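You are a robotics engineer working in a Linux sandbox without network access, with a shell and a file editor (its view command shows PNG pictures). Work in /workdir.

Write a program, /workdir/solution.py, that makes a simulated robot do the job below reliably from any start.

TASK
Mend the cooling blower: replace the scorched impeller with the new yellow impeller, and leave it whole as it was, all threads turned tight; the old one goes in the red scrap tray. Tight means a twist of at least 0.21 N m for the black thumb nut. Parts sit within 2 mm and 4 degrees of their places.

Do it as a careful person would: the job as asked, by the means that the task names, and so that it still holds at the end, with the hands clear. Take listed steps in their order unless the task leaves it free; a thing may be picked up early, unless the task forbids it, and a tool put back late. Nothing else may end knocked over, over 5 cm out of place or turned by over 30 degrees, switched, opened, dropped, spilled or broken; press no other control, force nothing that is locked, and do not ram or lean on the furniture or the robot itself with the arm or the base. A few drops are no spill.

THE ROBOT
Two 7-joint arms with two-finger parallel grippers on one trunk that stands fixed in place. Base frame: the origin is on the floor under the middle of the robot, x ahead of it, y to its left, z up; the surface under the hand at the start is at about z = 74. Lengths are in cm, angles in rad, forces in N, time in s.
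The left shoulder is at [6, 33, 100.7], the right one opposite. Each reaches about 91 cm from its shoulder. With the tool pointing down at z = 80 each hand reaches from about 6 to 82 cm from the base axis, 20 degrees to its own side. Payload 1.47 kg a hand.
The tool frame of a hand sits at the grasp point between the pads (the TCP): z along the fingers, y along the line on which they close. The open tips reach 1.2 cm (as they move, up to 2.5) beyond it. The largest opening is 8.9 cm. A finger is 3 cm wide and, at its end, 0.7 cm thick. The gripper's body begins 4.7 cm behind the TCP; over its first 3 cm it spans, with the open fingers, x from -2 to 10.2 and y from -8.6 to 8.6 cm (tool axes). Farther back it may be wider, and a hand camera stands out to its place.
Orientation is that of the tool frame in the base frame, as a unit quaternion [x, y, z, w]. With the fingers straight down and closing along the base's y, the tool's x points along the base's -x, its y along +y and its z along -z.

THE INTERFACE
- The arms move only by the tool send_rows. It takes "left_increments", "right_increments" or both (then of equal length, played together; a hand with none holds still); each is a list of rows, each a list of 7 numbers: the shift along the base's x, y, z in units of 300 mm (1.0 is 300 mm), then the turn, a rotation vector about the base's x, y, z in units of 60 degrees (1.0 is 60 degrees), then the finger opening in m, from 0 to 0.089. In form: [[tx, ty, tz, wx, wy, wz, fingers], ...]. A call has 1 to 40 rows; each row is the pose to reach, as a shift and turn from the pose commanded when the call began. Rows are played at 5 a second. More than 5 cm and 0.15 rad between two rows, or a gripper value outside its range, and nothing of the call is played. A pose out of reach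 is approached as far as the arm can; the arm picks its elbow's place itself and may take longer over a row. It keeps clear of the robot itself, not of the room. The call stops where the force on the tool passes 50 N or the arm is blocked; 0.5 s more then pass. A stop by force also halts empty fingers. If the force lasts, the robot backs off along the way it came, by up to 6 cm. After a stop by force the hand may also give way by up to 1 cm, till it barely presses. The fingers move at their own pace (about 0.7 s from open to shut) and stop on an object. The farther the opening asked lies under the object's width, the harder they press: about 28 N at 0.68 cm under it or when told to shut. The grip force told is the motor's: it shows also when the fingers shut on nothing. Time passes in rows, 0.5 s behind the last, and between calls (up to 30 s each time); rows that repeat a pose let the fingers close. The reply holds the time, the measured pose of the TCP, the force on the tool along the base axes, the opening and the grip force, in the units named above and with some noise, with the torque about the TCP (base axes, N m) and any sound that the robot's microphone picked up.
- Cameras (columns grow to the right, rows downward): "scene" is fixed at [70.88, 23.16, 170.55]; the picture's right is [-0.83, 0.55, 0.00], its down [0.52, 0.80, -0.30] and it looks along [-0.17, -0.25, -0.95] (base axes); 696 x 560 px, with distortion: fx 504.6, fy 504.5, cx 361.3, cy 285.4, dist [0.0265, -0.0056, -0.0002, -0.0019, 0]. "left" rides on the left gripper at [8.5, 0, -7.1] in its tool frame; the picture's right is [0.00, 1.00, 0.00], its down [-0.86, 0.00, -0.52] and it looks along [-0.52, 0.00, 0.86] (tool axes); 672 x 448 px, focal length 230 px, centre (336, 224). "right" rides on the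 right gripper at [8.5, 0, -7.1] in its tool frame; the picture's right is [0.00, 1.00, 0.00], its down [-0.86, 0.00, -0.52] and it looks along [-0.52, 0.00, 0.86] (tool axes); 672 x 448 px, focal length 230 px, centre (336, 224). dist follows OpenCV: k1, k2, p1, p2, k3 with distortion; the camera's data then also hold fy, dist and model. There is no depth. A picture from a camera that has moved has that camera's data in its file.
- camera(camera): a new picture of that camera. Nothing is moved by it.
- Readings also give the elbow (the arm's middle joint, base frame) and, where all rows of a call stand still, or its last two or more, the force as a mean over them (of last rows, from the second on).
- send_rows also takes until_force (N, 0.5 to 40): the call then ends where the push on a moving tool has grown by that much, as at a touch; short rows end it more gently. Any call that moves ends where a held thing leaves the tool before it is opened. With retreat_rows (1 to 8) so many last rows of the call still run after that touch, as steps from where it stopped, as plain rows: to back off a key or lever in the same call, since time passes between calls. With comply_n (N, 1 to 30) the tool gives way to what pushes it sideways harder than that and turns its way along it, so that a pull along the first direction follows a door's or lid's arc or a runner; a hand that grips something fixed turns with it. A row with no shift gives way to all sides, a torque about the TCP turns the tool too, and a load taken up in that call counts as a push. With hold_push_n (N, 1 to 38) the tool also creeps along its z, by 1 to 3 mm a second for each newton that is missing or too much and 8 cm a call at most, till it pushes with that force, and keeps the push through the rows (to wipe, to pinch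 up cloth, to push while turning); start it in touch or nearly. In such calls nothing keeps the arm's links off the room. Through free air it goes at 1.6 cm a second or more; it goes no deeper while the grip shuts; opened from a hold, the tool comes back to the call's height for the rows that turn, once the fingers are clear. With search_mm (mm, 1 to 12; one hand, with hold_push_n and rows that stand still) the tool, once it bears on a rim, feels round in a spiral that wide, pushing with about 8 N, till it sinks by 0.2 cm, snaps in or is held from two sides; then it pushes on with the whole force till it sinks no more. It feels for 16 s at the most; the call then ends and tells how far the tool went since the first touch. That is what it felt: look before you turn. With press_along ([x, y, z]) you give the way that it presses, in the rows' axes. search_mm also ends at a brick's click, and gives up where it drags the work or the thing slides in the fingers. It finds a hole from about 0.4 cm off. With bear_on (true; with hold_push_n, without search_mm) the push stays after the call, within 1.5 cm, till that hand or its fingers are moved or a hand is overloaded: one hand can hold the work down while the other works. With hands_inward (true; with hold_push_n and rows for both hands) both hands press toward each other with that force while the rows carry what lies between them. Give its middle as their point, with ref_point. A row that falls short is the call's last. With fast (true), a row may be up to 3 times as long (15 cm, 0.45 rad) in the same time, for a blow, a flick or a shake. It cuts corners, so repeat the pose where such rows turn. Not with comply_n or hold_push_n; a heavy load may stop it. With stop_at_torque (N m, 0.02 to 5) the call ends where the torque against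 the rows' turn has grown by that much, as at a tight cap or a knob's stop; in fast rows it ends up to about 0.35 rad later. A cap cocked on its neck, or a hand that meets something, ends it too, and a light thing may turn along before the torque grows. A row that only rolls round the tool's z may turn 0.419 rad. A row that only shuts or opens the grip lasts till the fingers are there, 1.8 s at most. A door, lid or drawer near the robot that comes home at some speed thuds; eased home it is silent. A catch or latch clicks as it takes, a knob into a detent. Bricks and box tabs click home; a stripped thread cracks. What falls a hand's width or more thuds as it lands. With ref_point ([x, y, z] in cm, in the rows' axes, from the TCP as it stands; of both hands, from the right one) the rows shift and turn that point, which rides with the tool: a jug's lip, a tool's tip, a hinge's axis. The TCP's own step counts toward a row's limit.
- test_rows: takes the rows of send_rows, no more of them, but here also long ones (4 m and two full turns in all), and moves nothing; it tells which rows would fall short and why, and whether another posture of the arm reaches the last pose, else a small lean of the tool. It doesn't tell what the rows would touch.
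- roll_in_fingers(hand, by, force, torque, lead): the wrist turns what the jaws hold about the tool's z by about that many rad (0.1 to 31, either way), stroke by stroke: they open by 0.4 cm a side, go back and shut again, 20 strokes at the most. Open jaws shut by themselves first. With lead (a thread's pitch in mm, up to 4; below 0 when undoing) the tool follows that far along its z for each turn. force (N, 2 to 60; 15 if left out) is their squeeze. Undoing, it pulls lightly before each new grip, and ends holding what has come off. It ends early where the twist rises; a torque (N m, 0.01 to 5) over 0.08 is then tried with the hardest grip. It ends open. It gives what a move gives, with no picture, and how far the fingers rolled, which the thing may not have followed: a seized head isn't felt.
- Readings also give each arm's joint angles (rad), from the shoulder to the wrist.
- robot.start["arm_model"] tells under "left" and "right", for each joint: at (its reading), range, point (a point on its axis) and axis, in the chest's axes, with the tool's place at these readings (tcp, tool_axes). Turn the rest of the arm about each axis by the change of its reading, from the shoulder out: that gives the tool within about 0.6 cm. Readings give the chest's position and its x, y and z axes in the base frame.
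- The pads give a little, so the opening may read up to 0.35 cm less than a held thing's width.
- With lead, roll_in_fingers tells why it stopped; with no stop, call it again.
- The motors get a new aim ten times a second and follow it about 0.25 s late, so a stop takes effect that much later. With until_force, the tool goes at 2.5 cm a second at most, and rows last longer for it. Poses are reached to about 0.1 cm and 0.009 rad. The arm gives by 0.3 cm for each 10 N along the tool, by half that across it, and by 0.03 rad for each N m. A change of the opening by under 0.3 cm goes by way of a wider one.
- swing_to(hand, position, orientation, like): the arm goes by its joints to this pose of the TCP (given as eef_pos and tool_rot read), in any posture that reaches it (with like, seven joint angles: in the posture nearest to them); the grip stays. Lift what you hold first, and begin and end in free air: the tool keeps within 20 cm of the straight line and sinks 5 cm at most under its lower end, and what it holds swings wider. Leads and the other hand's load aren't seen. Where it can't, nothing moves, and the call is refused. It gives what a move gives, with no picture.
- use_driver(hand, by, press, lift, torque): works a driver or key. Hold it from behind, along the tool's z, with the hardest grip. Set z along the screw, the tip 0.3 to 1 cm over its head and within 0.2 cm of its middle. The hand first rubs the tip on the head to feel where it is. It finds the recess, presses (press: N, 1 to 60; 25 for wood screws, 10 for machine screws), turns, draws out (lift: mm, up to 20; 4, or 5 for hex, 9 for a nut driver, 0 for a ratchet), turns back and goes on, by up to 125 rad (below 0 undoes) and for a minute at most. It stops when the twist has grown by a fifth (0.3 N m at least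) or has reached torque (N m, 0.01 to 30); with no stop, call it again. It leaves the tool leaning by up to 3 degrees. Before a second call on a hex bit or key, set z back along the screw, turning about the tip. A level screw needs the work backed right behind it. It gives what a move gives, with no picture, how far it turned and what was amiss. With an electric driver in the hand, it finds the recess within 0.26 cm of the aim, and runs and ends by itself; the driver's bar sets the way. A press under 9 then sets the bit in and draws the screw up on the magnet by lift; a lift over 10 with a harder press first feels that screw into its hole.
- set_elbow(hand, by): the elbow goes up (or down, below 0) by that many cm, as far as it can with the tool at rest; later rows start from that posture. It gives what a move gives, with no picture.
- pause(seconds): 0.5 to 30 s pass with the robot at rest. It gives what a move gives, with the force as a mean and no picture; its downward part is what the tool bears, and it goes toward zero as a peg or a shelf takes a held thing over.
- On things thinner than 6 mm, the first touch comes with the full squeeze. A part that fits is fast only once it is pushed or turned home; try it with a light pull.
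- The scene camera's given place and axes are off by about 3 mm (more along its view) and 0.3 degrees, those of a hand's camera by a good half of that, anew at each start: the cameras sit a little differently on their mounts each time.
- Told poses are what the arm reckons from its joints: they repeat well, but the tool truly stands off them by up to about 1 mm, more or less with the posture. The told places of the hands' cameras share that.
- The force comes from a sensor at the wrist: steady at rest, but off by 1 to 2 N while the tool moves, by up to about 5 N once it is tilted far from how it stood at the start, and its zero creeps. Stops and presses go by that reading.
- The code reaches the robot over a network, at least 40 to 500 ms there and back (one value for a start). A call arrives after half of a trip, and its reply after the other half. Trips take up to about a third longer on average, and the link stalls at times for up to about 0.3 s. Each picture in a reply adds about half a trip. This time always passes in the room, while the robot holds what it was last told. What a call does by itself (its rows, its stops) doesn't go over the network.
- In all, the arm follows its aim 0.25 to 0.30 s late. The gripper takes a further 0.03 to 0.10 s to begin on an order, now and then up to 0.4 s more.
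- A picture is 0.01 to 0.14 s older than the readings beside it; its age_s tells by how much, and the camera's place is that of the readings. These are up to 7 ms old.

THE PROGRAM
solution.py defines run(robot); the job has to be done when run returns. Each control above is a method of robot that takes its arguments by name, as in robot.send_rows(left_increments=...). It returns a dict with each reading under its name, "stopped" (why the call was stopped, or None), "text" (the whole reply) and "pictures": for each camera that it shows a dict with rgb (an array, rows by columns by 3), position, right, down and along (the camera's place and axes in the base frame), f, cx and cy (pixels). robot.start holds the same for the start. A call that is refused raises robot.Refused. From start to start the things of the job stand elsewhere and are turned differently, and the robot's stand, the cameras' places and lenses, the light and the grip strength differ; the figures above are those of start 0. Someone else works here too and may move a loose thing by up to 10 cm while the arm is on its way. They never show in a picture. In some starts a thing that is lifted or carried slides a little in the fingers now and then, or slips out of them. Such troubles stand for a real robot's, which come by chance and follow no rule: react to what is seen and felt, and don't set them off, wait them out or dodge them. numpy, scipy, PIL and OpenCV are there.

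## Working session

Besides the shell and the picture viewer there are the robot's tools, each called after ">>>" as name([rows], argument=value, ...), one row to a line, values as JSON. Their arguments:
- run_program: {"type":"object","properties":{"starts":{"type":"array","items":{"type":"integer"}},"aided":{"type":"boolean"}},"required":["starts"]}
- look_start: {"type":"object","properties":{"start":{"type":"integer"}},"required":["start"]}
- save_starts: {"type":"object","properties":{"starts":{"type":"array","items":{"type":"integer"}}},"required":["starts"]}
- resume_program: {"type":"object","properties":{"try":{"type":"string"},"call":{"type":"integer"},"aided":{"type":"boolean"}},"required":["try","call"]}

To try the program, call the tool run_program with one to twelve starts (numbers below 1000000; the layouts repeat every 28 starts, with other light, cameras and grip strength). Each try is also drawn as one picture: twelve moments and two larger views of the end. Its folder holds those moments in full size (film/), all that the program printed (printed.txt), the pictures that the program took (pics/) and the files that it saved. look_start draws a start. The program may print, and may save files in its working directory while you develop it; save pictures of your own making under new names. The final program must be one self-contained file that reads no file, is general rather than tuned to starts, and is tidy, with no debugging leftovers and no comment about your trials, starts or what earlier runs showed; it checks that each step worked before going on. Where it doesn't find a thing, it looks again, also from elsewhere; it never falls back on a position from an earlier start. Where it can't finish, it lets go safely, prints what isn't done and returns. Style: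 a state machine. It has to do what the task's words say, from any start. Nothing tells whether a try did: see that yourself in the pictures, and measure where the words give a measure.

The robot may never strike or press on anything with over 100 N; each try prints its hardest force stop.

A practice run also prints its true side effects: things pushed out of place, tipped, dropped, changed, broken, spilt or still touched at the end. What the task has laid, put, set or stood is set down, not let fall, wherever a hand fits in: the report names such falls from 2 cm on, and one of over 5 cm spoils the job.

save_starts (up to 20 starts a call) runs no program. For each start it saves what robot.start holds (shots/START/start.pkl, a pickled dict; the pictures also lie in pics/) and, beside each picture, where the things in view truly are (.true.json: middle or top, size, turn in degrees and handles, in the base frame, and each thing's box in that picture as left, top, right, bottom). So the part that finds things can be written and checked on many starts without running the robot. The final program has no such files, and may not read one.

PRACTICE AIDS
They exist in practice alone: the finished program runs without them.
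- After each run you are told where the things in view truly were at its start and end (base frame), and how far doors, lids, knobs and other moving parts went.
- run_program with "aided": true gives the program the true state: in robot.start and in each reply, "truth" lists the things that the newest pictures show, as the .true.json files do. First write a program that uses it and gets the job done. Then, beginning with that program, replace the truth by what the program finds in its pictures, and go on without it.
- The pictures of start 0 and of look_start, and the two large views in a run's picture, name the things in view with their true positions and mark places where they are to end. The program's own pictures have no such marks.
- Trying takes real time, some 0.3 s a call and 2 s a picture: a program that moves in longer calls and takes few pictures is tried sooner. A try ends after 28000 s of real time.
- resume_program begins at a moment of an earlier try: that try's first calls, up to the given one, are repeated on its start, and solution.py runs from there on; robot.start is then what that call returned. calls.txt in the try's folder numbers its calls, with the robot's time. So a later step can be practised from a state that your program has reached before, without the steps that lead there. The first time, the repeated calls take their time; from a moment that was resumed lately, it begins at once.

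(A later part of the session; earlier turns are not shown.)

```bash
cd /workdir && cat dev/p3_arm.py dev/p4_bench.py
```

```text
# ------------------------------------------------------------------ arms

class Trouble(Exception):
    """A step did not work."""


class Slipped(Trouble):
    """What the hand held has left it."""


class Blocked(Trouble):
    """The arm has met something."""


@dataclass(frozen=True)
class Pose:
    """The TCP, the heading of the hand's camera side and the lean of the fingers that way."""
    place: np.ndarray
    heading: float
    lean: float = 0.0

    @property
    def axes(self):
        ahead, lean = unit(self.heading), np.radians(self.lean)
        return np.stack([np.cos(lean) * ahead + np.sin(lean) * UP, unit(self.heading - 90.0),
                         np.sin(lean) * ahead - np.cos(lean) * UP], 1)

    def raised(self, by):
        return replace(self, place=self.place + by * UP)

    def at_least(self, z):
        return self.raised(max(z - self.place[2], 0.0))


def tip_length(opening):
    """How far the finger tips reach beyond the TCP."""
    return float(np.interp(opening, [0.0, 1.5, 2.8, 4.0, 6.0, 7.5, 8.9], [2.44, 2.52, 2.5, 2.42, 2.11, 1.73, 1.22]))


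@cache
def hand_points(opening):
    """Points on the outside of the hand and on its camera's line of sight to the pads, in tool axes."""
    half, tip = opening / 2, tip_length(opening)
    points = [(x, side * (half + out), z) for x in (-1.5, 0, 1.5) for side in (-1, 1)
              for out, z in ((0, tip), (0.7, tip), (1.2, tip - 2), (2.2, tip - 4.5), (4.2, -4.7))]
    points += [(x, y, -4.7) for x in np.arange(-2, 11, 1.5) for y in np.linspace(-1, 1, 7) * (5.3 if x < 3 else 3)]
    points += [(x, y, -7.7) for x in (-6.5, -4) for y in (-2.2, 0, 2.2)]
    points += [(*(6.0 * way[:2]), z) for way in unit(np.arange(0.0, 360.0, 30.0)) for z in (-12, -16, -20, -25)]
    points += [(x, 0.0, 1.0 - x) for x in np.arange(1.0, 5.5, 0.5)]
    return np.array(points)


class Arm:
    OPEN = 8.9
    CAMERA = np.array([8.5, 0.0, -7.1])
    MAX_ROLL = 130.0

    def __init__(self, robot, side, rest, rest_heading):
        self.robot, self.side, self.reply = robot, side, robot.start
        model = robot.start["arm_model"][side]
        joints = np.array(model["point"])
        self.shoulder = robot.start["chest position"] + joints[0] @ np.array(robot.start["chest axes"])
        self.upper_arm, self.forearm = np.linalg.norm(joints[3] - joints[0]), np.linalg.norm(joints[4] - joints[3])
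        self.crook = np.arccos((joints[4] - joints[3]) @ model["axis"][4] / self.forearm)
        wrist_to_tcp = model["tcp"] - joints[4]
        self.wrist_back = wrist_to_tcp @ model["tool_axes"][2]
        self.wrist_aside = np.sqrt(wrist_to_tcp @ wrist_to_tcp - self.wrist_back ** 2)
        self.rest = Pose(self.shoulder + rest, rest_heading)
        self.mount = np.zeros(6)
        self.opening = self.OPEN
        self.held_width = None

    def reading(self, name):
        return np.array(self.reply[f"{self.side}_{name}"], float)

    @property
    def place(self):
        return self.reading("eef_pos")

    @property
    def axes(self):
        return Rotation.from_quat(self.reading("tool_rot")).as_matrix()

    @property
    def pose(self):
        axes = self.axes
        heading = self.unwrap(heading_of(axes[:, 1]) + 90.0, self.place)
        return Pose(self.place, heading, float(np.degrees(np.arctan2(axes[2, 0], -axes[2, 2]))))

    def bearing(self, place):
        """The heading from the shoulder to a place: there the wrist is mid-range."""
        return heading_of(place - self.shoulder)

    def unwrap(self, heading, place):
        return self.bearing(place) + wrap(heading - self.bearing(place))

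    def elbow_height(self, pose):
        """How high the raised elbow is in a pose; minus infinity if the arm cannot take the pose so."""
        along = pose.axes[:, 2]
        wrist = pose.place - self.wrist_back * along - self.shoulder
        aside = wrist - (wrist @ along) * along
        wrist -= self.wrist_aside * aside / np.linalg.norm(aside)
        stretch, swerve = np.linalg.norm(wrist), pose.heading - self.bearing(pose.place)
        if not 20.0 < stretch < self.upper_arm + self.forearm - 1.0 or abs(swerve) > self.MAX_ROLL:
            return -np.inf
        slope = np.arccos((self.forearm ** 2 + stretch ** 2 - self.upper_arm ** 2) / (2 * self.forearm * stretch))
        slope -= np.arcsin(wrist[2] / stretch)
        forward, sideways, _ = pose.lean * unit(swerve)
        bend = 90.0 - forward - np.degrees(slope + self.crook)
        if abs(sideways) >= max(0.8 * bend, 4.0):
            return -np.inf
        return self.shoulder[2] + wrist[2] + self.forearm * np.sin(slope)

    def reaches(self, pose):
        return self.elbow_height(pose) > -np.inf

    def look(self):
        return View(self.robot.camera(camera=self.side)["pictures"][self.side], self.mount)

    def row(self, shift=(0, 0, 0), turn=(0, 0, 0)):
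        return [*(np.asarray(shift) / 30.0).tolist(), *(np.degrees(turn) / 60.0).tolist(),
                min(self.opening / 100.0, 0.089)]

    def play(self, rows, **options):
        """Play rows; True if a stop that was asked for ended them."""
        options = {name: value for name, value in options.items() if value is not None}
        self.reply = self.robot.send_rows(**{f"{self.side}_increments": rows}, **options)
        stopped = self.reply["stopped"]
        if self.held_width and ("left the tool" in (stopped or "") or self.reading("grip_width") < self.held_width / 3):
            self.held_width = None
            raise Slipped("it slipped out of the fingers")
        if stopped and "blocked" in stopped:
            raise Blocked(stopped)
        if stopped and "asked" not in stopped and "search_mm" not in options:
            raise Trouble(stopped)
        return bool(stopped)

    def grip(self, opening):
        self.opening = opening
        self.play([self.row()])
        return float(self.reading("grip_width"))

    def release(self, opening):
        self.held_width = None
        self.grip(opening)

    def move(self, goal, pace=3.0):
        """Go straight to a pose through free air."""
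        self.raise_elbow()
        start = self.pose
        swing = np.hypot(goal.heading - start.heading, goal.lean - start.lean)
        count = int(max(np.linalg.norm(goal.place - start.place) / pace, swing / 7.0)) + 1
        path = [Pose(start.place + share * (goal.place - start.place),
                     start.heading + share * (goal.heading - start.heading),
                     start.lean + share * (goal.lean - start.lean)) for share in np.arange(1, count + 1) / count]
        for first in range(0, count, 24):
            place, axes = self.place, self.axes
            self.play([self.row(pose.place - place, Rotation.from_matrix(pose.axes @ axes.T).as_rotvec())
                       for pose in path[first:first + 24]])
        if np.linalg.norm(self.place - goal.place) > 0.8:
            raise Trouble(f"the {self.side} hand fell short of its aim")

    def shift(self, by, pace=1.0, guard=None):
        """Shift the hand without turning it; True if it met a force of guard newtons first."""
        count = min(int(np.linalg.norm(by) / pace) + 1, 40)
        return self.play([self.row(np.asarray(by) * (k + 1) / count) for k in range(count)], until_force=guard)

    def align(self, target, offset, tolerance=0.03):
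        """Nudge a point that rides with the tool onto a target."""
        for _ in range(5):
            miss = target - self.place - self.axes @ offset
            if np.linalg.norm(miss[:2]) < tolerance and abs(miss[2]) < 0.15:
                break
            self.shift(0.8 * miss)

    def turn_rows(self, angle, rise, per_row):
        count = int(abs(angle) / per_row) + 1
        return [self.row(share * rise * UP, share * np.radians(angle) * UP) for share in np.arange(1, count + 1) / count]

    def raise_elbow(self, tolerance=6.0):
        """Bring the elbow back up if it has swung so far to one side, or less far where it is low."""
        elbow = self.reading("elbow") - self.shoulder
        if abs(elbow @ unit(self.bearing(self.place) + 90.0)) > np.clip(elbow[2] - 7.0, 1.5, tolerance):
            self.robot.set_elbow(hand=self.side, by=15)
            self.play([self.row()] * 2)


# ------------------------------------------------------------------ parts and bench

@dataclass(frozen=True)
class Kind:
    """A part's shape and how it is held; heights are over its foot."""
    mark: Mark
    radius: float
    height: float
    width: float        # between the pads
    opening: float      # of the fingers as they come and go
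    tips: float         # height of the finger tips
    entry: float        # height over its seat at which it meets its stud
    engaged: float      # and below which it is on that stud
    sag: float          # room under it while it is carried, in case it slides in the fingers
    tint: Callable = None

    @property
    def upset(self):
        """The same part when it has fallen over, to be taken by its rim."""
        return replace(self, width=2 * self.radius, opening=2 * self.radius + 1.6, tips=0.15, sag=self.radius + 1.0)


NUT = Kind(BRASS_RING, 1.4, NUT_HEIGHT, 2.8, 4.0, 0.25, STUD_TOP, THREAD_TOP + 0.13, 1.2, is_black)
COVER = Kind(INLET, 8.0, 3.0, 5.6, 7.2, 0.8, STUD_TOP + COVER_THICKNESS, 0.15, 3.6)
NEW_IMPELLER = Kind(NEW_BORE, 3.4, 3.2, 1.8, 3.4, 2.17, STUD_TOP + 3.2, 0.15, 1.6, is_yellowish)
OLD_IMPELLER = replace(NEW_IMPELLER, mark=OLD_BORE, tint=is_scorched)


class Lie(Enum):
    ON_MAT = auto()         # upright
    ASTRAY = auto()         # about upright, on something else
    UPSIDE_DOWN = auto()
    ON_EDGE = auto()


@dataclass(eq=False)
class Part:
    name: str
    kind: Kind
    seat: np.ndarray = None     # middle of its foot when it is fitted
    foot: np.ndarray = None     # middle of its foot while it lies loose
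    heading: float = 0.0
    fitted: bool = True
    lie: Lie = Lie.ON_MAT

    def outline(self, foot, heading):
        if self.kind is COVER:
            return foot + turned(COVER_OUTLINE[::4], heading)
        return foot + circle(self.kind.radius)

    @property
    def top(self):
        """The middle of its top, or None while it is carried or not yet found."""
        foot = self.seat if self.fitted else self.foot
        return None if foot is None else foot + self.kind.height * UP

    def tops(self):
        """The outlines of its upper faces."""
        if self.kind is not COVER:
            return [self.outline(self.top, self.heading)]
        return [self.outline(self.top - (COVER.height - COVER_THICKNESS) * UP, self.heading),
                self.top + circle(COVER.width / 2)]


@dataclass(frozen=True)
class Hold:
    """How an arm has a part: its foot in tool axes and its heading less the hand's."""
    arm: Arm
    kind: Kind
    lean: float
    offset: np.ndarray
    twist: float = -90.0
    seen: np.ndarray = None     # its mark, in the axes of the hand's camera
    exact: bool = True          # False for a hold by the very edge of the pads, to get a part out of a corner

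    @classmethod
    def of(cls, arm, kind, lean):
        """A leaning hand takes the part nearer to the low corner of its pads."""
        axes = Pose(UP, 0.0, lean).axes
        inward = np.clip(0.2 / np.tan(np.radians(max(lean, 1.0))), 0.3, 1.5)
        return cls(arm, kind, lean, [-1.5, 0.0, tip_length(kind.width)] + np.array([inward, 0.0, -kind.tips]) @ axes)

    @classmethod
    def rolling(cls, arm, kind, lean, on_edge):
        """An upset part is taken by its middle with the very tips, so that they stay off the mat as it rolls."""
        ahead, height = (-0.7, 0.82 * kind.radius) if on_edge else (0.4, 0.35 * kind.height)
        return cls(arm, kind, lean, [ahead, 0.0, tip_length(kind.width)] - height * UP @ Pose(UP, 0.0, lean).axes)

    def rolled(self, from_edge):
        """The same hold once the hand has leant over as far as it can."""
        lean, middles = 59.0, (0.5 * self.kind.height, self.kind.radius)
        before, after = middles[::-1] if from_edge else middles
        middle = self.offset + before * UP @ Pose(UP, 0.0, self.lean).axes
        return replace(self, lean=lean, offset=middle - after * UP @ Pose(UP, 0.0, lean).axes)

    def pose(self, foot, heading):
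        pose = Pose(foot, self.arm.unwrap(heading, foot), self.lean)
        return replace(pose, place=foot - pose.axes @ self.offset)

    @property
    def foot(self):
        return self.arm.place + self.arm.axes @ self.offset


def rectangle(middle, half):
    return np.array(middle) + np.array(half) * [[1, 1], [-1, 1], [-1, -1], [1, -1]]


class Bench:
    """Where the green mat is bare and how high things stand on it."""

    def __init__(self, views, blower, heading):
        self.grid = grid = Grid(blower, 48.0, 0.4)
        self.bare = self.bare_mat(views)
        self.top = grid.inside(np.vstack(blobs(grid, self.bare, 40, np.inf)))
        self.from_edge = grid.step * ndimage.distance_transform_edt(self.top)
        self.fixed = self.leaflet()
        shapes = [(rectangle((0, 0), PLATE_HALF), PLATE_TOP), (rectangle(DUCT_MIDDLE, DUCT_HALF), COVER_NUT_SEAT),
                  (COVER_OUTLINE, COVER_SEAT), (circle(HOUSING_BORE, 24), IMPELLER_SEAT)]
        shapes += [(circle(0.3) + [x, 0, 0], SHAFT_NUT_SEAT + STUD_TOP) for x in (-STUD_OFFSET, 0, STUD_OFFSET)]
        for outline, height in shapes:
            self.fixed[grid.inside(blower + turned(outline, heading))] = height
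        self.known = self.heights = self.room = None

    def bare_mat(self, views):
        fine = Grid(self.grid.middle, 48.0, self.grid.step / 2)
        seen = [is_green(cv2.blur(view.colours(fine.points), (3, 3))[::2, ::2]) for view in views]
        return ndimage.binary_closing(np.any([ndimage.binary_opening(mask, iterations=2) for mask in seen], 0))

    def leaflet(self):
        """The heights of a ramp behind the longest straight edge that faces the blower."""
        grid, offsets = self.grid, self.grid.points - self.grid.middle
        core = grid.step * ndimage.distance_transform_edt(~self.bare) > 4.5
        bulky = ~self.bare & (grid.step * ndimage.distance_transform_edt(~core) < 6.5)
        away = np.linalg.norm(offsets, axis=-1) + 1e-9
        facing = grid.read(self.bare, grid.points - 0.6 * offsets / away[..., None])
        foot = offsets[bulky & facing & (away < 33.0) & (self.from_edge > 2.0)]
        normals = circle(1.0, 360)
        votes = np.array([np.histogram(foot @ normal, 80, (0.0, 32.0))[0] for normal in normals])
        way, distance = np.unravel_index(ndimage.uniform_filter1d(votes * 1.0, 2).argmax(), votes.shape)
        behind = offsets @ normals[way] - 0.4 * distance + 0.2
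        standing = grid.read(bulky, grid.points - (behind[..., None] - 1.2) * normals[way])
        return np.clip(LEAFLET_SLOPE * behind, 0.0, LEAFLET_TOP) * ndimage.binary_dilation(standing, iterations=2)

    def footprint(self, outline):
        return ndimage.binary_dilation(self.grid.inside(outline), iterations=2)

    def furnish(self, tray, tops, leaving=None):
        """Enter the tray and the outlines of the parts' tops; what is leaving is no obstacle.

        Whatever else hides the mat is taken to rise from its edges as steeply as the leaflet.
        """
        grid = self.grid
        heights = self.fixed.copy()
        if tray is not None:
            inside = grid.inside(tray)
            heights[inside] = TRAY_RIM
            heights[ndimage.binary_erosion(inside, iterations=2)] = TRAY_FLOOR
        for outline in tops:
            heights = np.maximum(heights, (outline[0, 2] - grid.middle[2]) * grid.inside(outline))
        bare = self.bare if leaving is None else self.bare | self.footprint(leaving)
        unknown = self.top & ~bare & (heights == 0)
        rise = LEAFLET_SLOPE * grid.step * (ndimage.distance_transform_edt(unknown) - 1)
        self.known, heights = heights, np.maximum(heights, np.clip(rise, 0, LEAFLET_TOP))
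        self.heights = np.dstack([heights, ndimage.maximum_filter(heights, 3)])
        self.room = grid.step * ndimage.distance_transform_edt(bare & (heights == 0))

    def crowding(self, pose, opening, margin):
        """How much the hand's points lack, all told, of being a margin above what stands under or by them."""
        points = pose.place + hand_points(opening) @ pose.axes.T
        under = self.grid.read(self.heights, points)
        lack = np.clip(self.grid.middle[2] + under + margin - points[:, 2:], 0.0, 2.0) * (under > 0)
        return float(lack.sum(0) @ [1.0, 0.3])
```

```bash
cd /workdir && head -c 29000 dev/p5_job.py
```

```text
# ------------------------------------------------------------------ the job

class State(Enum):
    FIND_BLOWER = auto()
    MEASURE_BLOWER = auto()
    NEXT_PART = auto()
    UNSCREW = auto()
    LIFT_OFF = auto()
    SET_ASIDE = auto()
    SCRAP = auto()
    LOCATE = auto()
    TURN_OVER = auto()
    PICK_UP = auto()
    FIT = auto()
    CHECK_SEAT = auto()
    START_THREAD = auto()
    RUN_DOWN = auto()
    TIGHTEN = auto()
    INSPECT = auto()
    DONE = auto()
    GIVE_UP = auto()


class Job:
    TWISTS = (0.22, 0.28, 0.35)     # N m; the first is tight, the others add a margin
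    STROKE = 210.0          # of an upright hand on a nut
    LEANING_STROKE = 90.0
    LEANS = (0.0, 6.0, 9.0, 12.0, 15.0, 18.0, 22.0, 26.0, 30.0, 34.0, 38.0, 42.0, 46.0, 50.0, 55.0, 60.0)
    SWERVES = np.array(sorted(np.arange(-128.0, 129.0, 16.0), key=abs))
    CLOSE_LOOK = 24.0       # the camera's height over the bench
    MAX_TROUBLES = 14       # for one step

    def __init__(self, robot):
        self.robot = robot
        self.right = Arm(robot, "right", rest=[43.0, 14.0, 9.0], rest_heading=-30.0)
        self.left = Arm(robot, "left", rest=[34.0, 10.0, 9.0], rest_heading=60.0)
        self.near_nut, self.far_nut = Part("near cover nut", NUT), Part("far cover nut", NUT)
        self.cover, self.shaft_nut = Part("cover", COVER), Part("shaft nut", NUT)
        self.old = Part("scorched impeller", OLD_IMPELLER)
        self.new = Part("yellow impeller", NEW_IMPELLER, fitted=False)
        outside_in = [self.near_nut, self.far_nut, self.cover, self.shaft_nut]
        self.parts = outside_in + [self.old, self.new]
        self.steps = [("remove", part) for part in outside_in + [self.old]]
        self.steps += [("fit", part) for part in [self.new] + outside_in[::-1]]
        self.action = self.part = self.hold = None
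        self.blower = self.heading = self.bench = self.tray = None
        self.troubles, self.tried = 0, []

    def run(self):
        """Each state is a method of its name that gives the next state."""
        retry_from = {State.RUN_DOWN: State.START_THREAD, State.TIGHTEN: State.START_THREAD,
                      State.TURN_OVER: State.LOCATE, State.PICK_UP: State.LOCATE}
        state = State.FIND_BLOWER
        while state not in (State.DONE, State.GIVE_UP):
            if state in (State.SET_ASIDE, State.SCRAP, State.FIT) and not self.hold:
                state = State.LIFT_OFF if self.part.fitted else State.LOCATE
            elif state is State.LOCATE and self.hold:
                state = State.SET_ASIDE
            try:
                state = getattr(self, state.name.lower())()
            except (Trouble, self.robot.Refused) as trouble:
                state = self.recover(retry_from.get(state, state), trouble)
        self.finish(state)

    def recover(self, state, trouble):
        """Note a trouble; gives the state to go on with."""
        print(f"  {state.name}: {trouble}")
        self.troubles += 3 if isinstance(trouble, Blocked) else 1
        if isinstance(trouble, Slipped):
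            self.part.heading = self.hold.arm.pose.heading + self.hold.twist
            self.part.foot, self.hold = at_height(self.hold.foot, self.blower[2]), None
            state = State.LOCATE
        return state if self.troubles < self.MAX_TROUBLES else State.GIVE_UP

    def finish(self, state):
        """Put down what is held, clear the hands and tell how far the job got."""
        for step in (self.set_aside, self.let_go, self.clear_hands):
            try:
                if self.hold or step == self.clear_hands:
                    step()
            except (Trouble, self.robot.Refused) as trouble:
                self.recover(state, trouble)
        if state is State.DONE:
            print("The blower is mended.")
        else:
            left = ([(self.action, self.part)] if self.part else []) + self.steps
            print("Not done:", ", ".join(f"{action} the {part.name}" for action, part in left) or "the last check")

    def let_go(self):
        arm = self.hold.arm
        while self.hold.foot[2] > self.blower[2] and not arm.shift(-2.0 * UP, pace=0.2, guard=4.0):
            pass
        arm.release(self.part.kind.opening)
        self.hold = None

    # -------------------------------------------------------------- getting about

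    def safe_height(self, hold=None):
        """The TCP's height at which the fingers and their load pass over the blower."""
        hang = hold.kind.sag - (Pose(UP, 0.0, hold.lean).axes @ hold.offset)[2] if hold else 3.8
        bench = BENCH_ABOUT if self.blower is None else self.blower[2]
        return max([bench + OPEN_TOP] + [part.top[2] for part in self.parts if part.top is not None]) + hang

    def clear_hands(self):
        self.withdraw(self.left)
        self.withdraw(self.right)

    def withdraw(self, arm):
        if np.linalg.norm(arm.place - arm.rest.place) > 2.0 or abs(arm.pose.heading - arm.rest.heading) > 10.0:
            self.rise(arm)
            stretch = apart(arm.rest.place, arm.shoulder) * unit(arm.bearing(arm.place))
            arm.move(Pose(at_height(arm.shoulder + stretch, arm.rest.place[2]), arm.pose.heading))
            arm.move(arm.rest)

    def rise(self, arm):
        below = self.safe_height(self.hold) - arm.place[2]
        if below > 0.3:
            if not self.hold and arm.opening < arm.reading("grip_width") - 0.15:
                arm.release(arm.reading("grip_width") + 1.2)
            arm.shift(below * UP, pace=1.5)

    def travel(self, arm, goal):
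        """Up, across and down to a pose, with the other arm out of the way."""
        self.withdraw(self.left if arm is self.right else self.right)
        self.rise(arm)
        above = goal.at_least(self.safe_height(self.hold))
        arm.move(above)
        arm.raise_elbow()
        if above.place[2] > goal.place[2] and arm.shift(goal.place - arm.place, pace=0.5, guard=8.0):
            raise Trouble("the hand met something on its way down")

    def look_down(self, place, height, arm=None):
        """A view from a height straight over a place, or from as near there as an arm gets."""
        arm = arm or self.nearer_arm(place)
        heading = arm.bearing(place)
        for short in np.arange(0.0, 60.0, 2.0):
            for lean in (12.0, 18.0, 24.0, 30.0):
                pose = Pose(at_height(place, self.blower[2] + height) - short * unit(heading), heading, lean)
                pose = replace(pose, place=pose.place - pose.axes @ Arm.CAMERA).at_least(self.safe_height(self.hold))
                while self.bench and self.bench.crowding(pose, Arm.OPEN, 1.0):
                    pose = pose.raised(1.0)
                if arm.reaches(pose):
                    if not self.hold:
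                        arm.opening = Arm.OPEN if arm.place[2] > self.safe_height() - 0.5 else arm.opening
                    self.travel(arm, pose)
                    return arm.look()
        raise Trouble("no hand gets a view of that place")

    def nearer_arm(self, place):
        right, left = apart(place, self.right.shoulder), apart(place, self.left.shoulder)
        return self.right if right < max(left + 2.0, 78.0) else self.left

    def survey(self):
        """Look over the whole bench and note the bare mat, the tray and the new impeller."""
        views = [self.look_down(self.blower + turned(offset, self.heading), 42.0, self.right)
                 for offset in ((8.0, 2.0), (-14.0, 8.0))]
        views.append(View(self.robot.camera(camera="scene")["pictures"]["scene"]))
        self.bench = self.bench or Bench(views, self.blower, self.heading)
        self.bench.bare = self.bench.bare_mat(views)
        trays = [find_tray(views[k], self.blower + TRAY_RIM * UP, 35.0) for k in (1, 0, 2)]
        self.tray = next((tray for tray in trays if tray is not None), self.tray)
        if not self.new.fitted:
            places = self.yellow_places(views, self.blower, 40.0)
            self.new.foot = places[0] if places else self.new.foot
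        self.furnish()
        return views

    def yellow_places(self, views, near, within):
        """Where yellow impellers stand on the mat; the leaflet's drawings have no mat round them."""
        places = []
        for view in views:
            for middle in find_yellow(view, at_height(near, self.blower[2] + 1.2), within):
                foot = at_height(middle, self.blower[2])
                around = view.colours(foot + circle(5.5, 36)[None])
                if is_green(around).mean() > 0.3 and self.bench.grid.read(self.bench.top, foot):
                    places.append(foot)
        return places

    def others(self, part):
        return [other for other in self.parts if other is not part and other.top is not None]

    def furnish(self, part=None, planned=()):
        """Bring the bench's obstacles up to date for handling a part."""
        tops = [outline for other in self.others(part) + list(planned) for outline in other.tops()]
        leaving = part.outline(part.foot, part.heading) if part and part.foot is not None else None
        self.bench.furnish(self.tray, tops, leaving)

    # -------------------------------------------------------------- planning

    def stroke(self, hold):
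        return self.LEANING_STROKE if hold.lean else self.STROKE

    def seat_heading(self, part, hold, end=0):
        """The hand's heading at a part's seat; for a nut, at one end (-1 or 1) of a stroke."""
        if part.kind is COVER:
            return self.heading - hold.twist
        return self.right.bearing(part.seat) + (end * self.stroke(hold) / 2 if part.kind is NUT else 0.0)

    def gets_to(self, hold, pose):
        """Whether an arm can bring its hand down to a pose while the other one rests."""
        other = self.left if hold.arm is self.right else self.right
        return (hold.arm.reaches(pose) and hold.arm.reaches(pose.at_least(self.safe_height(hold)))
                and apart(pose.place, other.rest.place) > 22.0)

    def can_fit(self, part, hold):
        return hold.arm is self.right and hold.exact and all(
            self.gets_to(hold, hold.pose(part.seat, self.seat_heading(part, hold, end))) for end in (-1, 1))

    def fitting_hold(self, part):
        """The most upright hold with which the right hand works on a part at its seat."""
        for hold in (Hold.of(self.right, part.kind, lean) for lean in self.LEANS):
            if self.can_fit(part, hold):
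                return hold
        raise Trouble(f"the {part.name} is out of reach")

    def clear_pose(self, hold, foot, headings, margin):
        """The first pose for a part at a place that keeps the hand clear of other things, or None."""
        for pose in (hold.pose(foot, heading) for heading in headings):
            if self.gets_to(hold, pose) and not self.bench.crowding(pose, hold.kind.opening, margin):
                return pose
        return None

    def grips(self, hold, foot, heading):
        """The (hold, pose) pairs, one for each heading of the hand, that reach a part standing at a place."""
        headings = [heading + 90.0, heading - 90.0] if hold.kind is COVER else []
        for pose in (hold.pose(foot, way) for way in headings + list(hold.arm.bearing(foot) + self.SWERVES)):
            if self.gets_to(hold, pose):
                yield replace(hold, twist=heading - pose.heading), pose

    def choose_grip(self, part, kind):
        """The hold and pose for taking a loose part: if possible, a hold that will do for fitting it."""
        def cost(grip):
            hold, pose = grip
            low_elbow = max(self.blower[2] + LEAFLET_TOP + 8.0 - hold.arm.elbow_height(pose), 0.0)
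            failed = [apart(pose.place, old.place) < 3.0 and abs(pose.heading - old.heading) < 15.0 for old in self.tried]
            return (hold.lean + 25.0 * (not self.can_fit(part, hold)) + 10.0 * low_elbow * (hold.arm is self.right)
                    + 30.0 * self.bench.crowding(pose, kind.opening, 0.3) + 150.0 * sum(failed)
                    + abs(wrap(4 * hold.twist)) * (part.lie is Lie.ON_EDGE) / 2)

        self.furnish(part)
        holds = [Hold.of(arm, kind, lean) for arm in (self.right, self.left) for lean in self.LEANS]
        holds += [replace(hold, offset=hold.offset - [0.9, 0.0, 0.0], exact=False) for hold in holds if not hold.lean]
        grips = [grip for hold in holds for grip in self.grips(hold, part.foot, part.heading)]
        if not grips:
            raise Trouble(f"no hand gets at the {part.name}")
        return min(grips, key=cost)

    def choose_spot(self, part, hold):
        """A bare place (foot, heading, pose) to stand a part on, from which it can be fitted."""
        planned = []
        if part.kind is NUT and self.action == "remove" and self.cover.fitted:
            foot, heading, _ = self.choose_spot(self.cover, self.fitting_hold(self.cover))
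            planned = [replace(self.cover, fitted=False, foot=foot, heading=heading)]
        self.furnish(part, planned)
        bench, kind, right = self.bench, part.kind, self.right
        lean = max(self.fitting_hold(part).lean, 15.0 * (part is self.new))
        reach = right.upper_arm + right.forearm + right.wrist_aside + lean / 2
        open_mat = (bench.room > min(kind.radius, 5.0)) & (apart(bench.grid.points, right.shoulder) < reach)
        feet = bench.grid.points[::2, ::2][open_mat[::2, ::2]]
        way = apart(feet, part.seat) + np.maximum(12.0 - bench.grid.read(bench.from_edge, feet), 0)
        least, ample = (2.0, 3.2) if kind is NUT else (0.7, 2.0)
        options = []
        for turn in np.arange(-180.0, 180.0, 15.0) if kind is COVER else [0.0]:
            room = bench.grid.read(bench.room, part.outline(feet[:, None], self.heading + turn)).min(1)
            cost = way + 8.0 * np.maximum(ample - room, 0) + abs(turn) / 10.0
            options += [(cost[k], k, self.heading + turn) for k in np.flatnonzero(room > least)]
        for _, k, heading in sorted(options):
            headings = [heading - hold.twist] if kind is COVER else sorted(
                hold.arm.bearing(feet[k]) + self.SWERVES, key=lambda way: abs(way - hold.arm.pose.heading))
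            pose = self.clear_pose(hold, feet[k], headings, 1.0)
            later = self.grips(Hold.of(right, kind, lean), feet[k] + 0.6 * unit(right.bearing(feet[k])), heading)
            if pose and any(self.can_fit(part, grip) and not bench.crowding(at, kind.opening, 1.0) for grip, at in later):
                return feet[k], heading, pose
        raise Trouble(f"there is no room for the {part.name}")

    # -------------------------------------------------------------- finding the blower

    def find_blower(self):
        """Find the blower roughly, then look at it from close by."""
        ahead = at_height(self.right.shoulder / 2 + self.left.shoulder / 2 + 55.0 * unit(0.0), BENCH_ABOUT)
        tops = (COVER_NUT_SEAT + NUT_HEIGHT) * UP
        self.right.raise_elbow(tolerance=2.0)
        self.clear_hands()
        self.blower = ahead
        found = find_blower(View(self.robot.camera(camera="scene")["pictures"]["scene"]), ahead + tops, 35.0)
        guess = found[0] if found else ahead + min(self.troubles, 1) * 14.0 * unit(90.0 * self.troubles)
        found = find_blower(self.look_down(guess, 40.0, self.right), at_height(guess, ahead[2]) + tops, 25.0)
        if not found:
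            raise Trouble("the blower is not in view")
        self.blower, self.heading = found[0] - tops, found[1]
        return State.MEASURE_BLOWER

    def measure_blower(self):
        """Place the studs exactly, and true the hand's camera on them."""
        arm, top = self.right, (COVER_NUT_SEAT + NUT_HEIGHT) * UP
        rings = sorted((self.blower + top + end * STUD_OFFSET * unit(self.heading) for end in (-1, 1)),
                       key=lambda ring: apart(ring, arm.shoulder))
        sightings = []
        for k, swerve, height in ((0, -100.0, 9.0), (0, -10.0, 5.0), (0, 100.0, 5.0), (None, 65.0, 9.0)):
            place = (self.blower + top if k is None else rings[k]) + height * UP
            self.travel(arm, Pose(place, arm.bearing(place) + swerve))
            view = arm.look()
            for index, ring in enumerate(rings):
                point = find_mark(view, BRASS_RING, ring, 2.0)
                if point is not None:
                    sightings.append((index, view.picture, view.project(point)))
        if min(sum(index == k for index, _, _ in sightings) for k in (0, 1)) < 2 or len(sightings) < 6:
            raise Trouble("the cover nuts are not seen clearly")

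        def misses(guess):
            pixels = [View(picture, guess[6:]).project(guess[3 * index:3 * index + 3]) - pixel
                      for index, picture, pixel in sightings]
            return np.r_[np.ravel(pixels) / 0.3, guess[6:9] / 0.2, guess[9:] / 0.004, (guess[2] - guess[5]) / 0.02]

        fit = least_squares(misses, np.r_[rings[0], rings[1], arm.mount], loss="soft_l1", x_scale="jac")
        near, far, arm.mount = fit.x[:3], fit.x[3:6], fit.x[6:]
        if abs(apart(near, far) - 2 * STUD_OFFSET) > 0.15:
            raise Trouble("the cover nuts are not as far apart as the studs")

        arm.opening = 1.5
        self.travel(arm, Pose(near + (tip_length(1.5) + 0.8) * UP, arm.bearing(near)))
        if not arm.shift(-1.6 * UP, pace=0.08, guard=3.0):
            raise Trouble("the cover nut is not felt where it was seen")
        error = arm.place[2] - tip_length(1.5) - near[2]
        arm.shift(0.8 * UP)
        arm.mount[:3] += error * View(sightings[0][1]).axes @ UP
        self.blower = at_height((near + far) / 2, near[2] + error) - top
        self.heading += wrap(2 * (heading_of(far - near) - self.heading)) / 2
        for part, place, height in ((self.near_nut, near, COVER_NUT_SEAT), (self.far_nut, far, COVER_NUT_SEAT),
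                                    (self.cover, self.blower, COVER_SEAT), (self.shaft_nut, self.blower, SHAFT_NUT_SEAT),
                                    (self.old, self.blower, IMPELLER_SEAT), (self.new, self.blower, IMPELLER_SEAT)):
            part.seat, part.heading = at_height(place, self.blower[2] + height), self.heading
        dbg("measure", near, far, arm.mount, error, self.blower, self.heading, fit.fun)
        return State.NEXT_PART

    def next_part(self):
        self.troubles, self.tried = 0, []
        if not self.steps:
            self.action = self.part = None
            return State.INSPECT
        self.action, self.part = self.steps.pop(0)
        print(f"{self.action} the {self.part.name}")
        if self.action == "fit":
            return State.LOCATE
        return State.UNSCREW if self.part.kind is NUT else State.LIFT_OFF

    # -------------------------------------------------------------- taking hold and letting go

    def height_on_stud(self, part):
        """How high over its seat the right hand's camera sees a part on its stud, or None."""
        view, top = self.right.look(), part.seat + part.kind.height * UP
        for rise in (0.0, 0.5, 1.0):
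            mark = find_mark(view, part.kind.mark, top + rise * UP, 0.6)
            if mark is not None:
                ray = mark - view.position
                point = view.position + ray * ((top - view.position)[:2] @ ray[:2]) / (ray[:2] @ ray[:2])
                dbg("on stud", part.name, point - top)
                return point[2] - top[2] if apart(point, top) < 0.2 else None
        return None

    def close_on(self, part, hold, foot):
        """From just over a part, bring the fingers down round it and shut them."""
        arm = hold.arm
        arm.align(at_height(foot, hold.foot[2]), hold.offset, 0.05)
        if arm.shift((foot[2] - hold.foot[2]) * UP, pace=0.3, guard=4.0) and hold.foot[2] > foot[2] + 0.3:
            arm.shift(UP)
            raise Trouble(f"the fingers met something over the {part.name}")
        if abs(arm.grip(0.0) - part.kind.width) > 0.35:
            arm.release(part.kind.opening)
            raise Trouble(f"the fingers missed the {part.name}")

    def grip_on_stud(self, part, end=0):
        """Take hold of a part that is on its stud; None if it is not there."""
        arm, hold = self.right, self.fitting_hold(part)
        arm.release(part.kind.opening)
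        self.travel(arm, hold.pose(part.seat + 2.8 * UP, self.seat_heading(part, hold, end)))
        rise = self.height_on_stud(part)
        if rise is None and self.troubles:
            part.fitted, part.foot = False, at_height(part.seat, self.blower[2])
            return None
        self.close_on(part, hold, part.seat + (rise if rise and rise > 0.15 else 0.0) * UP)
        return hold

    def take(self, hold, seen=None):
        """Lift the gripped part off whatever it stands on."""
        part, arm = self.part, hold.arm
        width, height = arm.grip(0.0), hold.foot[2]
        lift = max(part.seat[2] + part.kind.entry - height, 0.0) + 0.5 if apart(hold.foot, part.seat) < 1.0 else 1.0
        if arm.shift(lift * UP, pace=0.3, guard=15.0):
            arm.shift((height - hold.foot[2]) * UP, pace=0.2, guard=5.0)
            arm.release(hold.kind.opening)
            raise Trouble(f"the {part.name} sticks")
        self.hold, arm.held_width, self.tried = replace(hold, seen=seen), max(width, 1.0), []
        part.fitted, part.foot = False, None

    def see_load(self):
        """The held part's mark and how far it has slid from its place, or None and infinity."""
        hold = self.hold
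        view = hold.arm.look()
        expected = hold.foot + hold.kind.height * UP if hold.seen is None else view.position + hold.seen @ view.axes
        mark = find_mark(view, hold.kind.mark, expected, 1.0)
        dbg("load", self.part.name, None if mark is None else (mark - expected) @ hold.arm.axes)
        return mark, np.inf if mark is None else apart(mark, expected)

    def set_down(self, foot):
        """Lower the held part till it stands at the height of a place, and let go."""
        part, hold, arm = self.part, self.hold, self.hold.arm
        touched = arm.shift((foot[2] + 1.0 - hold.foot[2]) * UP, pace=0.25, guard=6.0)
        touched = touched or arm.shift(-1.8 * UP, pace=0.15, guard=3.0)
        short = hold.foot[2] - foot[2]
        if not touched or short > 2.4 or (short > 0.6 and self.see_load()[1] < 0.3):
            self.rise(arm)
            self.survey()
            raise Trouble(f"the {part.name} found no footing")
        part.foot, self.hold = at_height(hold.foot, foot[2]), None
        arm.release(hold.kind.opening)
        self.rise(arm)

    # -------------------------------------------------------------- nuts

    def turn_nut(self, hold, angle, rise=0.0, per_row=None, rest=0, **options):
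        """Turn the hand about the nut's stud; True if a stop ended the turn."""
        arm = hold.arm
        if hold.lean:
            options["ref_point"] = (arm.axes @ hold.offset).tolist()
        rows = arm.turn_rows(angle, rise, per_row or (8.0 if hold.lean else 23.5))
        return arm.play(rows + rows[-1:] * rest, **options)

    def regrip(self, hold, end, rise, squeeze):
        """Let go of the nut, swing back to an end of the stroke and take it again, rise over its seat."""
        arm, nut = hold.arm, self.part
        arm.release(NUT.opening)
        self.turn_nut(hold, self.seat_heading(nut, hold, end) - arm.pose.heading)
        arm.raise_elbow(tolerance=8.0)
        arm.align(nut.seat + rise * UP, hold.offset, 0.1)
        if abs(arm.grip(max(NUT.width - squeeze, 0.0)) - NUT.width) > 0.3:
            arm.release(NUT.opening)
            raise Trouble(f"the fingers missed the {nut.name}")

    def is_threaded(self, arm):
        """Try the held nut with a light pull."""
        height = arm.place[2]
        arm.shift(0.6 * UP, pace=0.08, guard=4.0)
        return arm.place[2] < height + 0.15

    def unscrew(self):
        nut, arm = self.part, self.right
        self.survey()
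        self.choose_spot(nut, self.fitting_hold(nut))
        hold = self.grip_on_stud(nut, -1)
        if not hold:
            return State.LOCATE
        stroke = self.stroke(hold)
        lead = PITCH * stroke / 360.0
        self.turn_nut(hold, 15.0, per_row=3.0)
        self.turn_nut(hold, stroke - 15.0, lead)
        for rise in np.arange(hold.foot[2] - nut.seat[2], 2.0 * THREAD_TOP, lead):
            self.regrip(hold, -1, min(rise, THREAD_TOP), 0.6)
            self.turn_nut(hold, stroke, lead)
            if rise + lead > 0.75 * THREAD_TOP and not self.is_threaded(arm):
                self.take(hold)
                return State.SET_ASIDE
        raise Trouble(f"the {nut.name} does not come off")

    def start_thread(self):
        """Turn the nut under a light push until a pull shows that its thread has taken."""
        nut, arm = self.part, self.right
        hold, self.hold, arm.held_width, nut.fitted = self.hold, None, None, True
        if not hold or hold.lean != self.fitting_hold(nut).lean:
            hold = self.grip_on_stud(nut, 1)
            if not hold:
                return State.LOCATE
            if hold.foot[2] < nut.seat[2] + THREAD_TOP / 2:
                return State.RUN_DOWN
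        stroke = self.stroke(hold)
        for _ in range(int(540.0 / stroke) + 1):
            self.turn_nut(hold, -stroke, per_row=8.0, hold_push_n=3.0, press_along=[0.0, 0.0, -1.0])
            dbg("started", hold.foot - nut.seat)
            if self.is_threaded(arm):
                return State.RUN_DOWN
            arm.shift(-1.0 * UP, pace=0.08, guard=3.0)
            if hold.foot[2] - nut.seat[2] > NUT.engaged:
                break
            self.regrip(hold, 1, hold.foot[2] - nut.seat[2], 0.6)
        self.take(hold)
        return self.recover(State.SET_ASIDE, Trouble(f"the thread of the {nut.name} does not take"))

    def run_down(self):
        """Spin the nut with a light grip till it meets its seat."""
        hold = self.fitting_hold(self.part)
        stroke = self.stroke(hold)
        lead = PITCH * stroke / 360.0
        for rise in np.arange(min(hold.foot[2] - self.part.seat[2], THREAD_TOP), -0.4, -lead):
            self.regrip(hold, 1, max(rise, 0.0), 0.35)
            if self.turn_nut(hold, -stroke, -lead * (rise > 0), stop_at_torque=0.12) and rise < 0.3:
                dbg("met seat", rise)
                break
        return State.TIGHTEN

    def withstands(self, hold, twist):
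        """Turn the nut on with the hardest grip; True if its twist rises that high before the pads slip."""
        self.regrip(hold, 1, 0.0, NUT.width)
        return self.turn_nut(hold, -min(self.stroke(hold), 150.0), per_row=5.0, stop_at_torque=twist)

    def tighten(self):
        """Raise the nut's twist step by step, as far as the grip allows."""
        nut, arm, hold = self.part, self.right, self.fitting_hold(self.part)
        reached = None
        for twist in self.TWISTS:
            if not any(self.withstands(hold, twist) for _ in range(3)):
                break
            reached = twist
        if not reached:
            raise Trouble(f"the {nut.name} does not get tight")
        arm.release(NUT.opening)
        arm.shift(2.8 * UP)
        rise = self.height_on_stud(nut)
        if rise is not None and rise > 0.25:
            return self.recover(State.UNSCREW, Trouble(f"the {nut.name} has jammed above its seat"))
        print(f"  tight at {reached:.2f} N m")
        return State.NEXT_PART

    # -------------------------------------------------------------- taking apart

    def lift_off(self):
        part = self.part
        self.survey()
        if part is not self.old:
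            self.choose_spot(part, self.fitting_hold(part))
        elif self.tray is None:
            raise Trouble("the scrap tray is not in view")
        hold = self.grip_on_stud(part)
        if not hold:
            return State.LOCATE
        self.take(hold)
        return State.SCRAP if part is self.old else State.SET_ASIDE

    def set_aside(self):
        foot, self.part.heading, pose = self.choose_spot(self.part, self.hold)
        self.travel(self.hold.arm, pose.raised(5.0))
        self.set_down(foot)
        return State.LOCATE if self.action == "fit" else State.NEXT_PART

    def scrap(self):
        hold, arm = self.hold, self.hold.arm
        foot = at_height(self.tray.mean(0), self.blower[2] + TRAY_FLOOR)
        self.furnish(self.old)
        pose = self.clear_pose(hold, foot, arm.bearing(foot) + self.SWERVES, 0.3)
        if not pose:
            self.set_aside()
            return self.recover(State.LOCATE, Trouble("the hand does not get into the scrap tray"))
        self.travel(arm, pose.raised(TRAY_RIM + 2.0))
        if tray_has_moved(arm.look(), self.tray):
            self.survey()
            if apart(self.tray.mean(0), foot) > 1.0:
                raise Trouble("the scrap tray has been moved")
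            dbg("tray false alarm")
            self.travel(arm, pose.raised(TRAY_RIM + 2.0))
        self.set_down(foot)
        return State.NEXT_P
```

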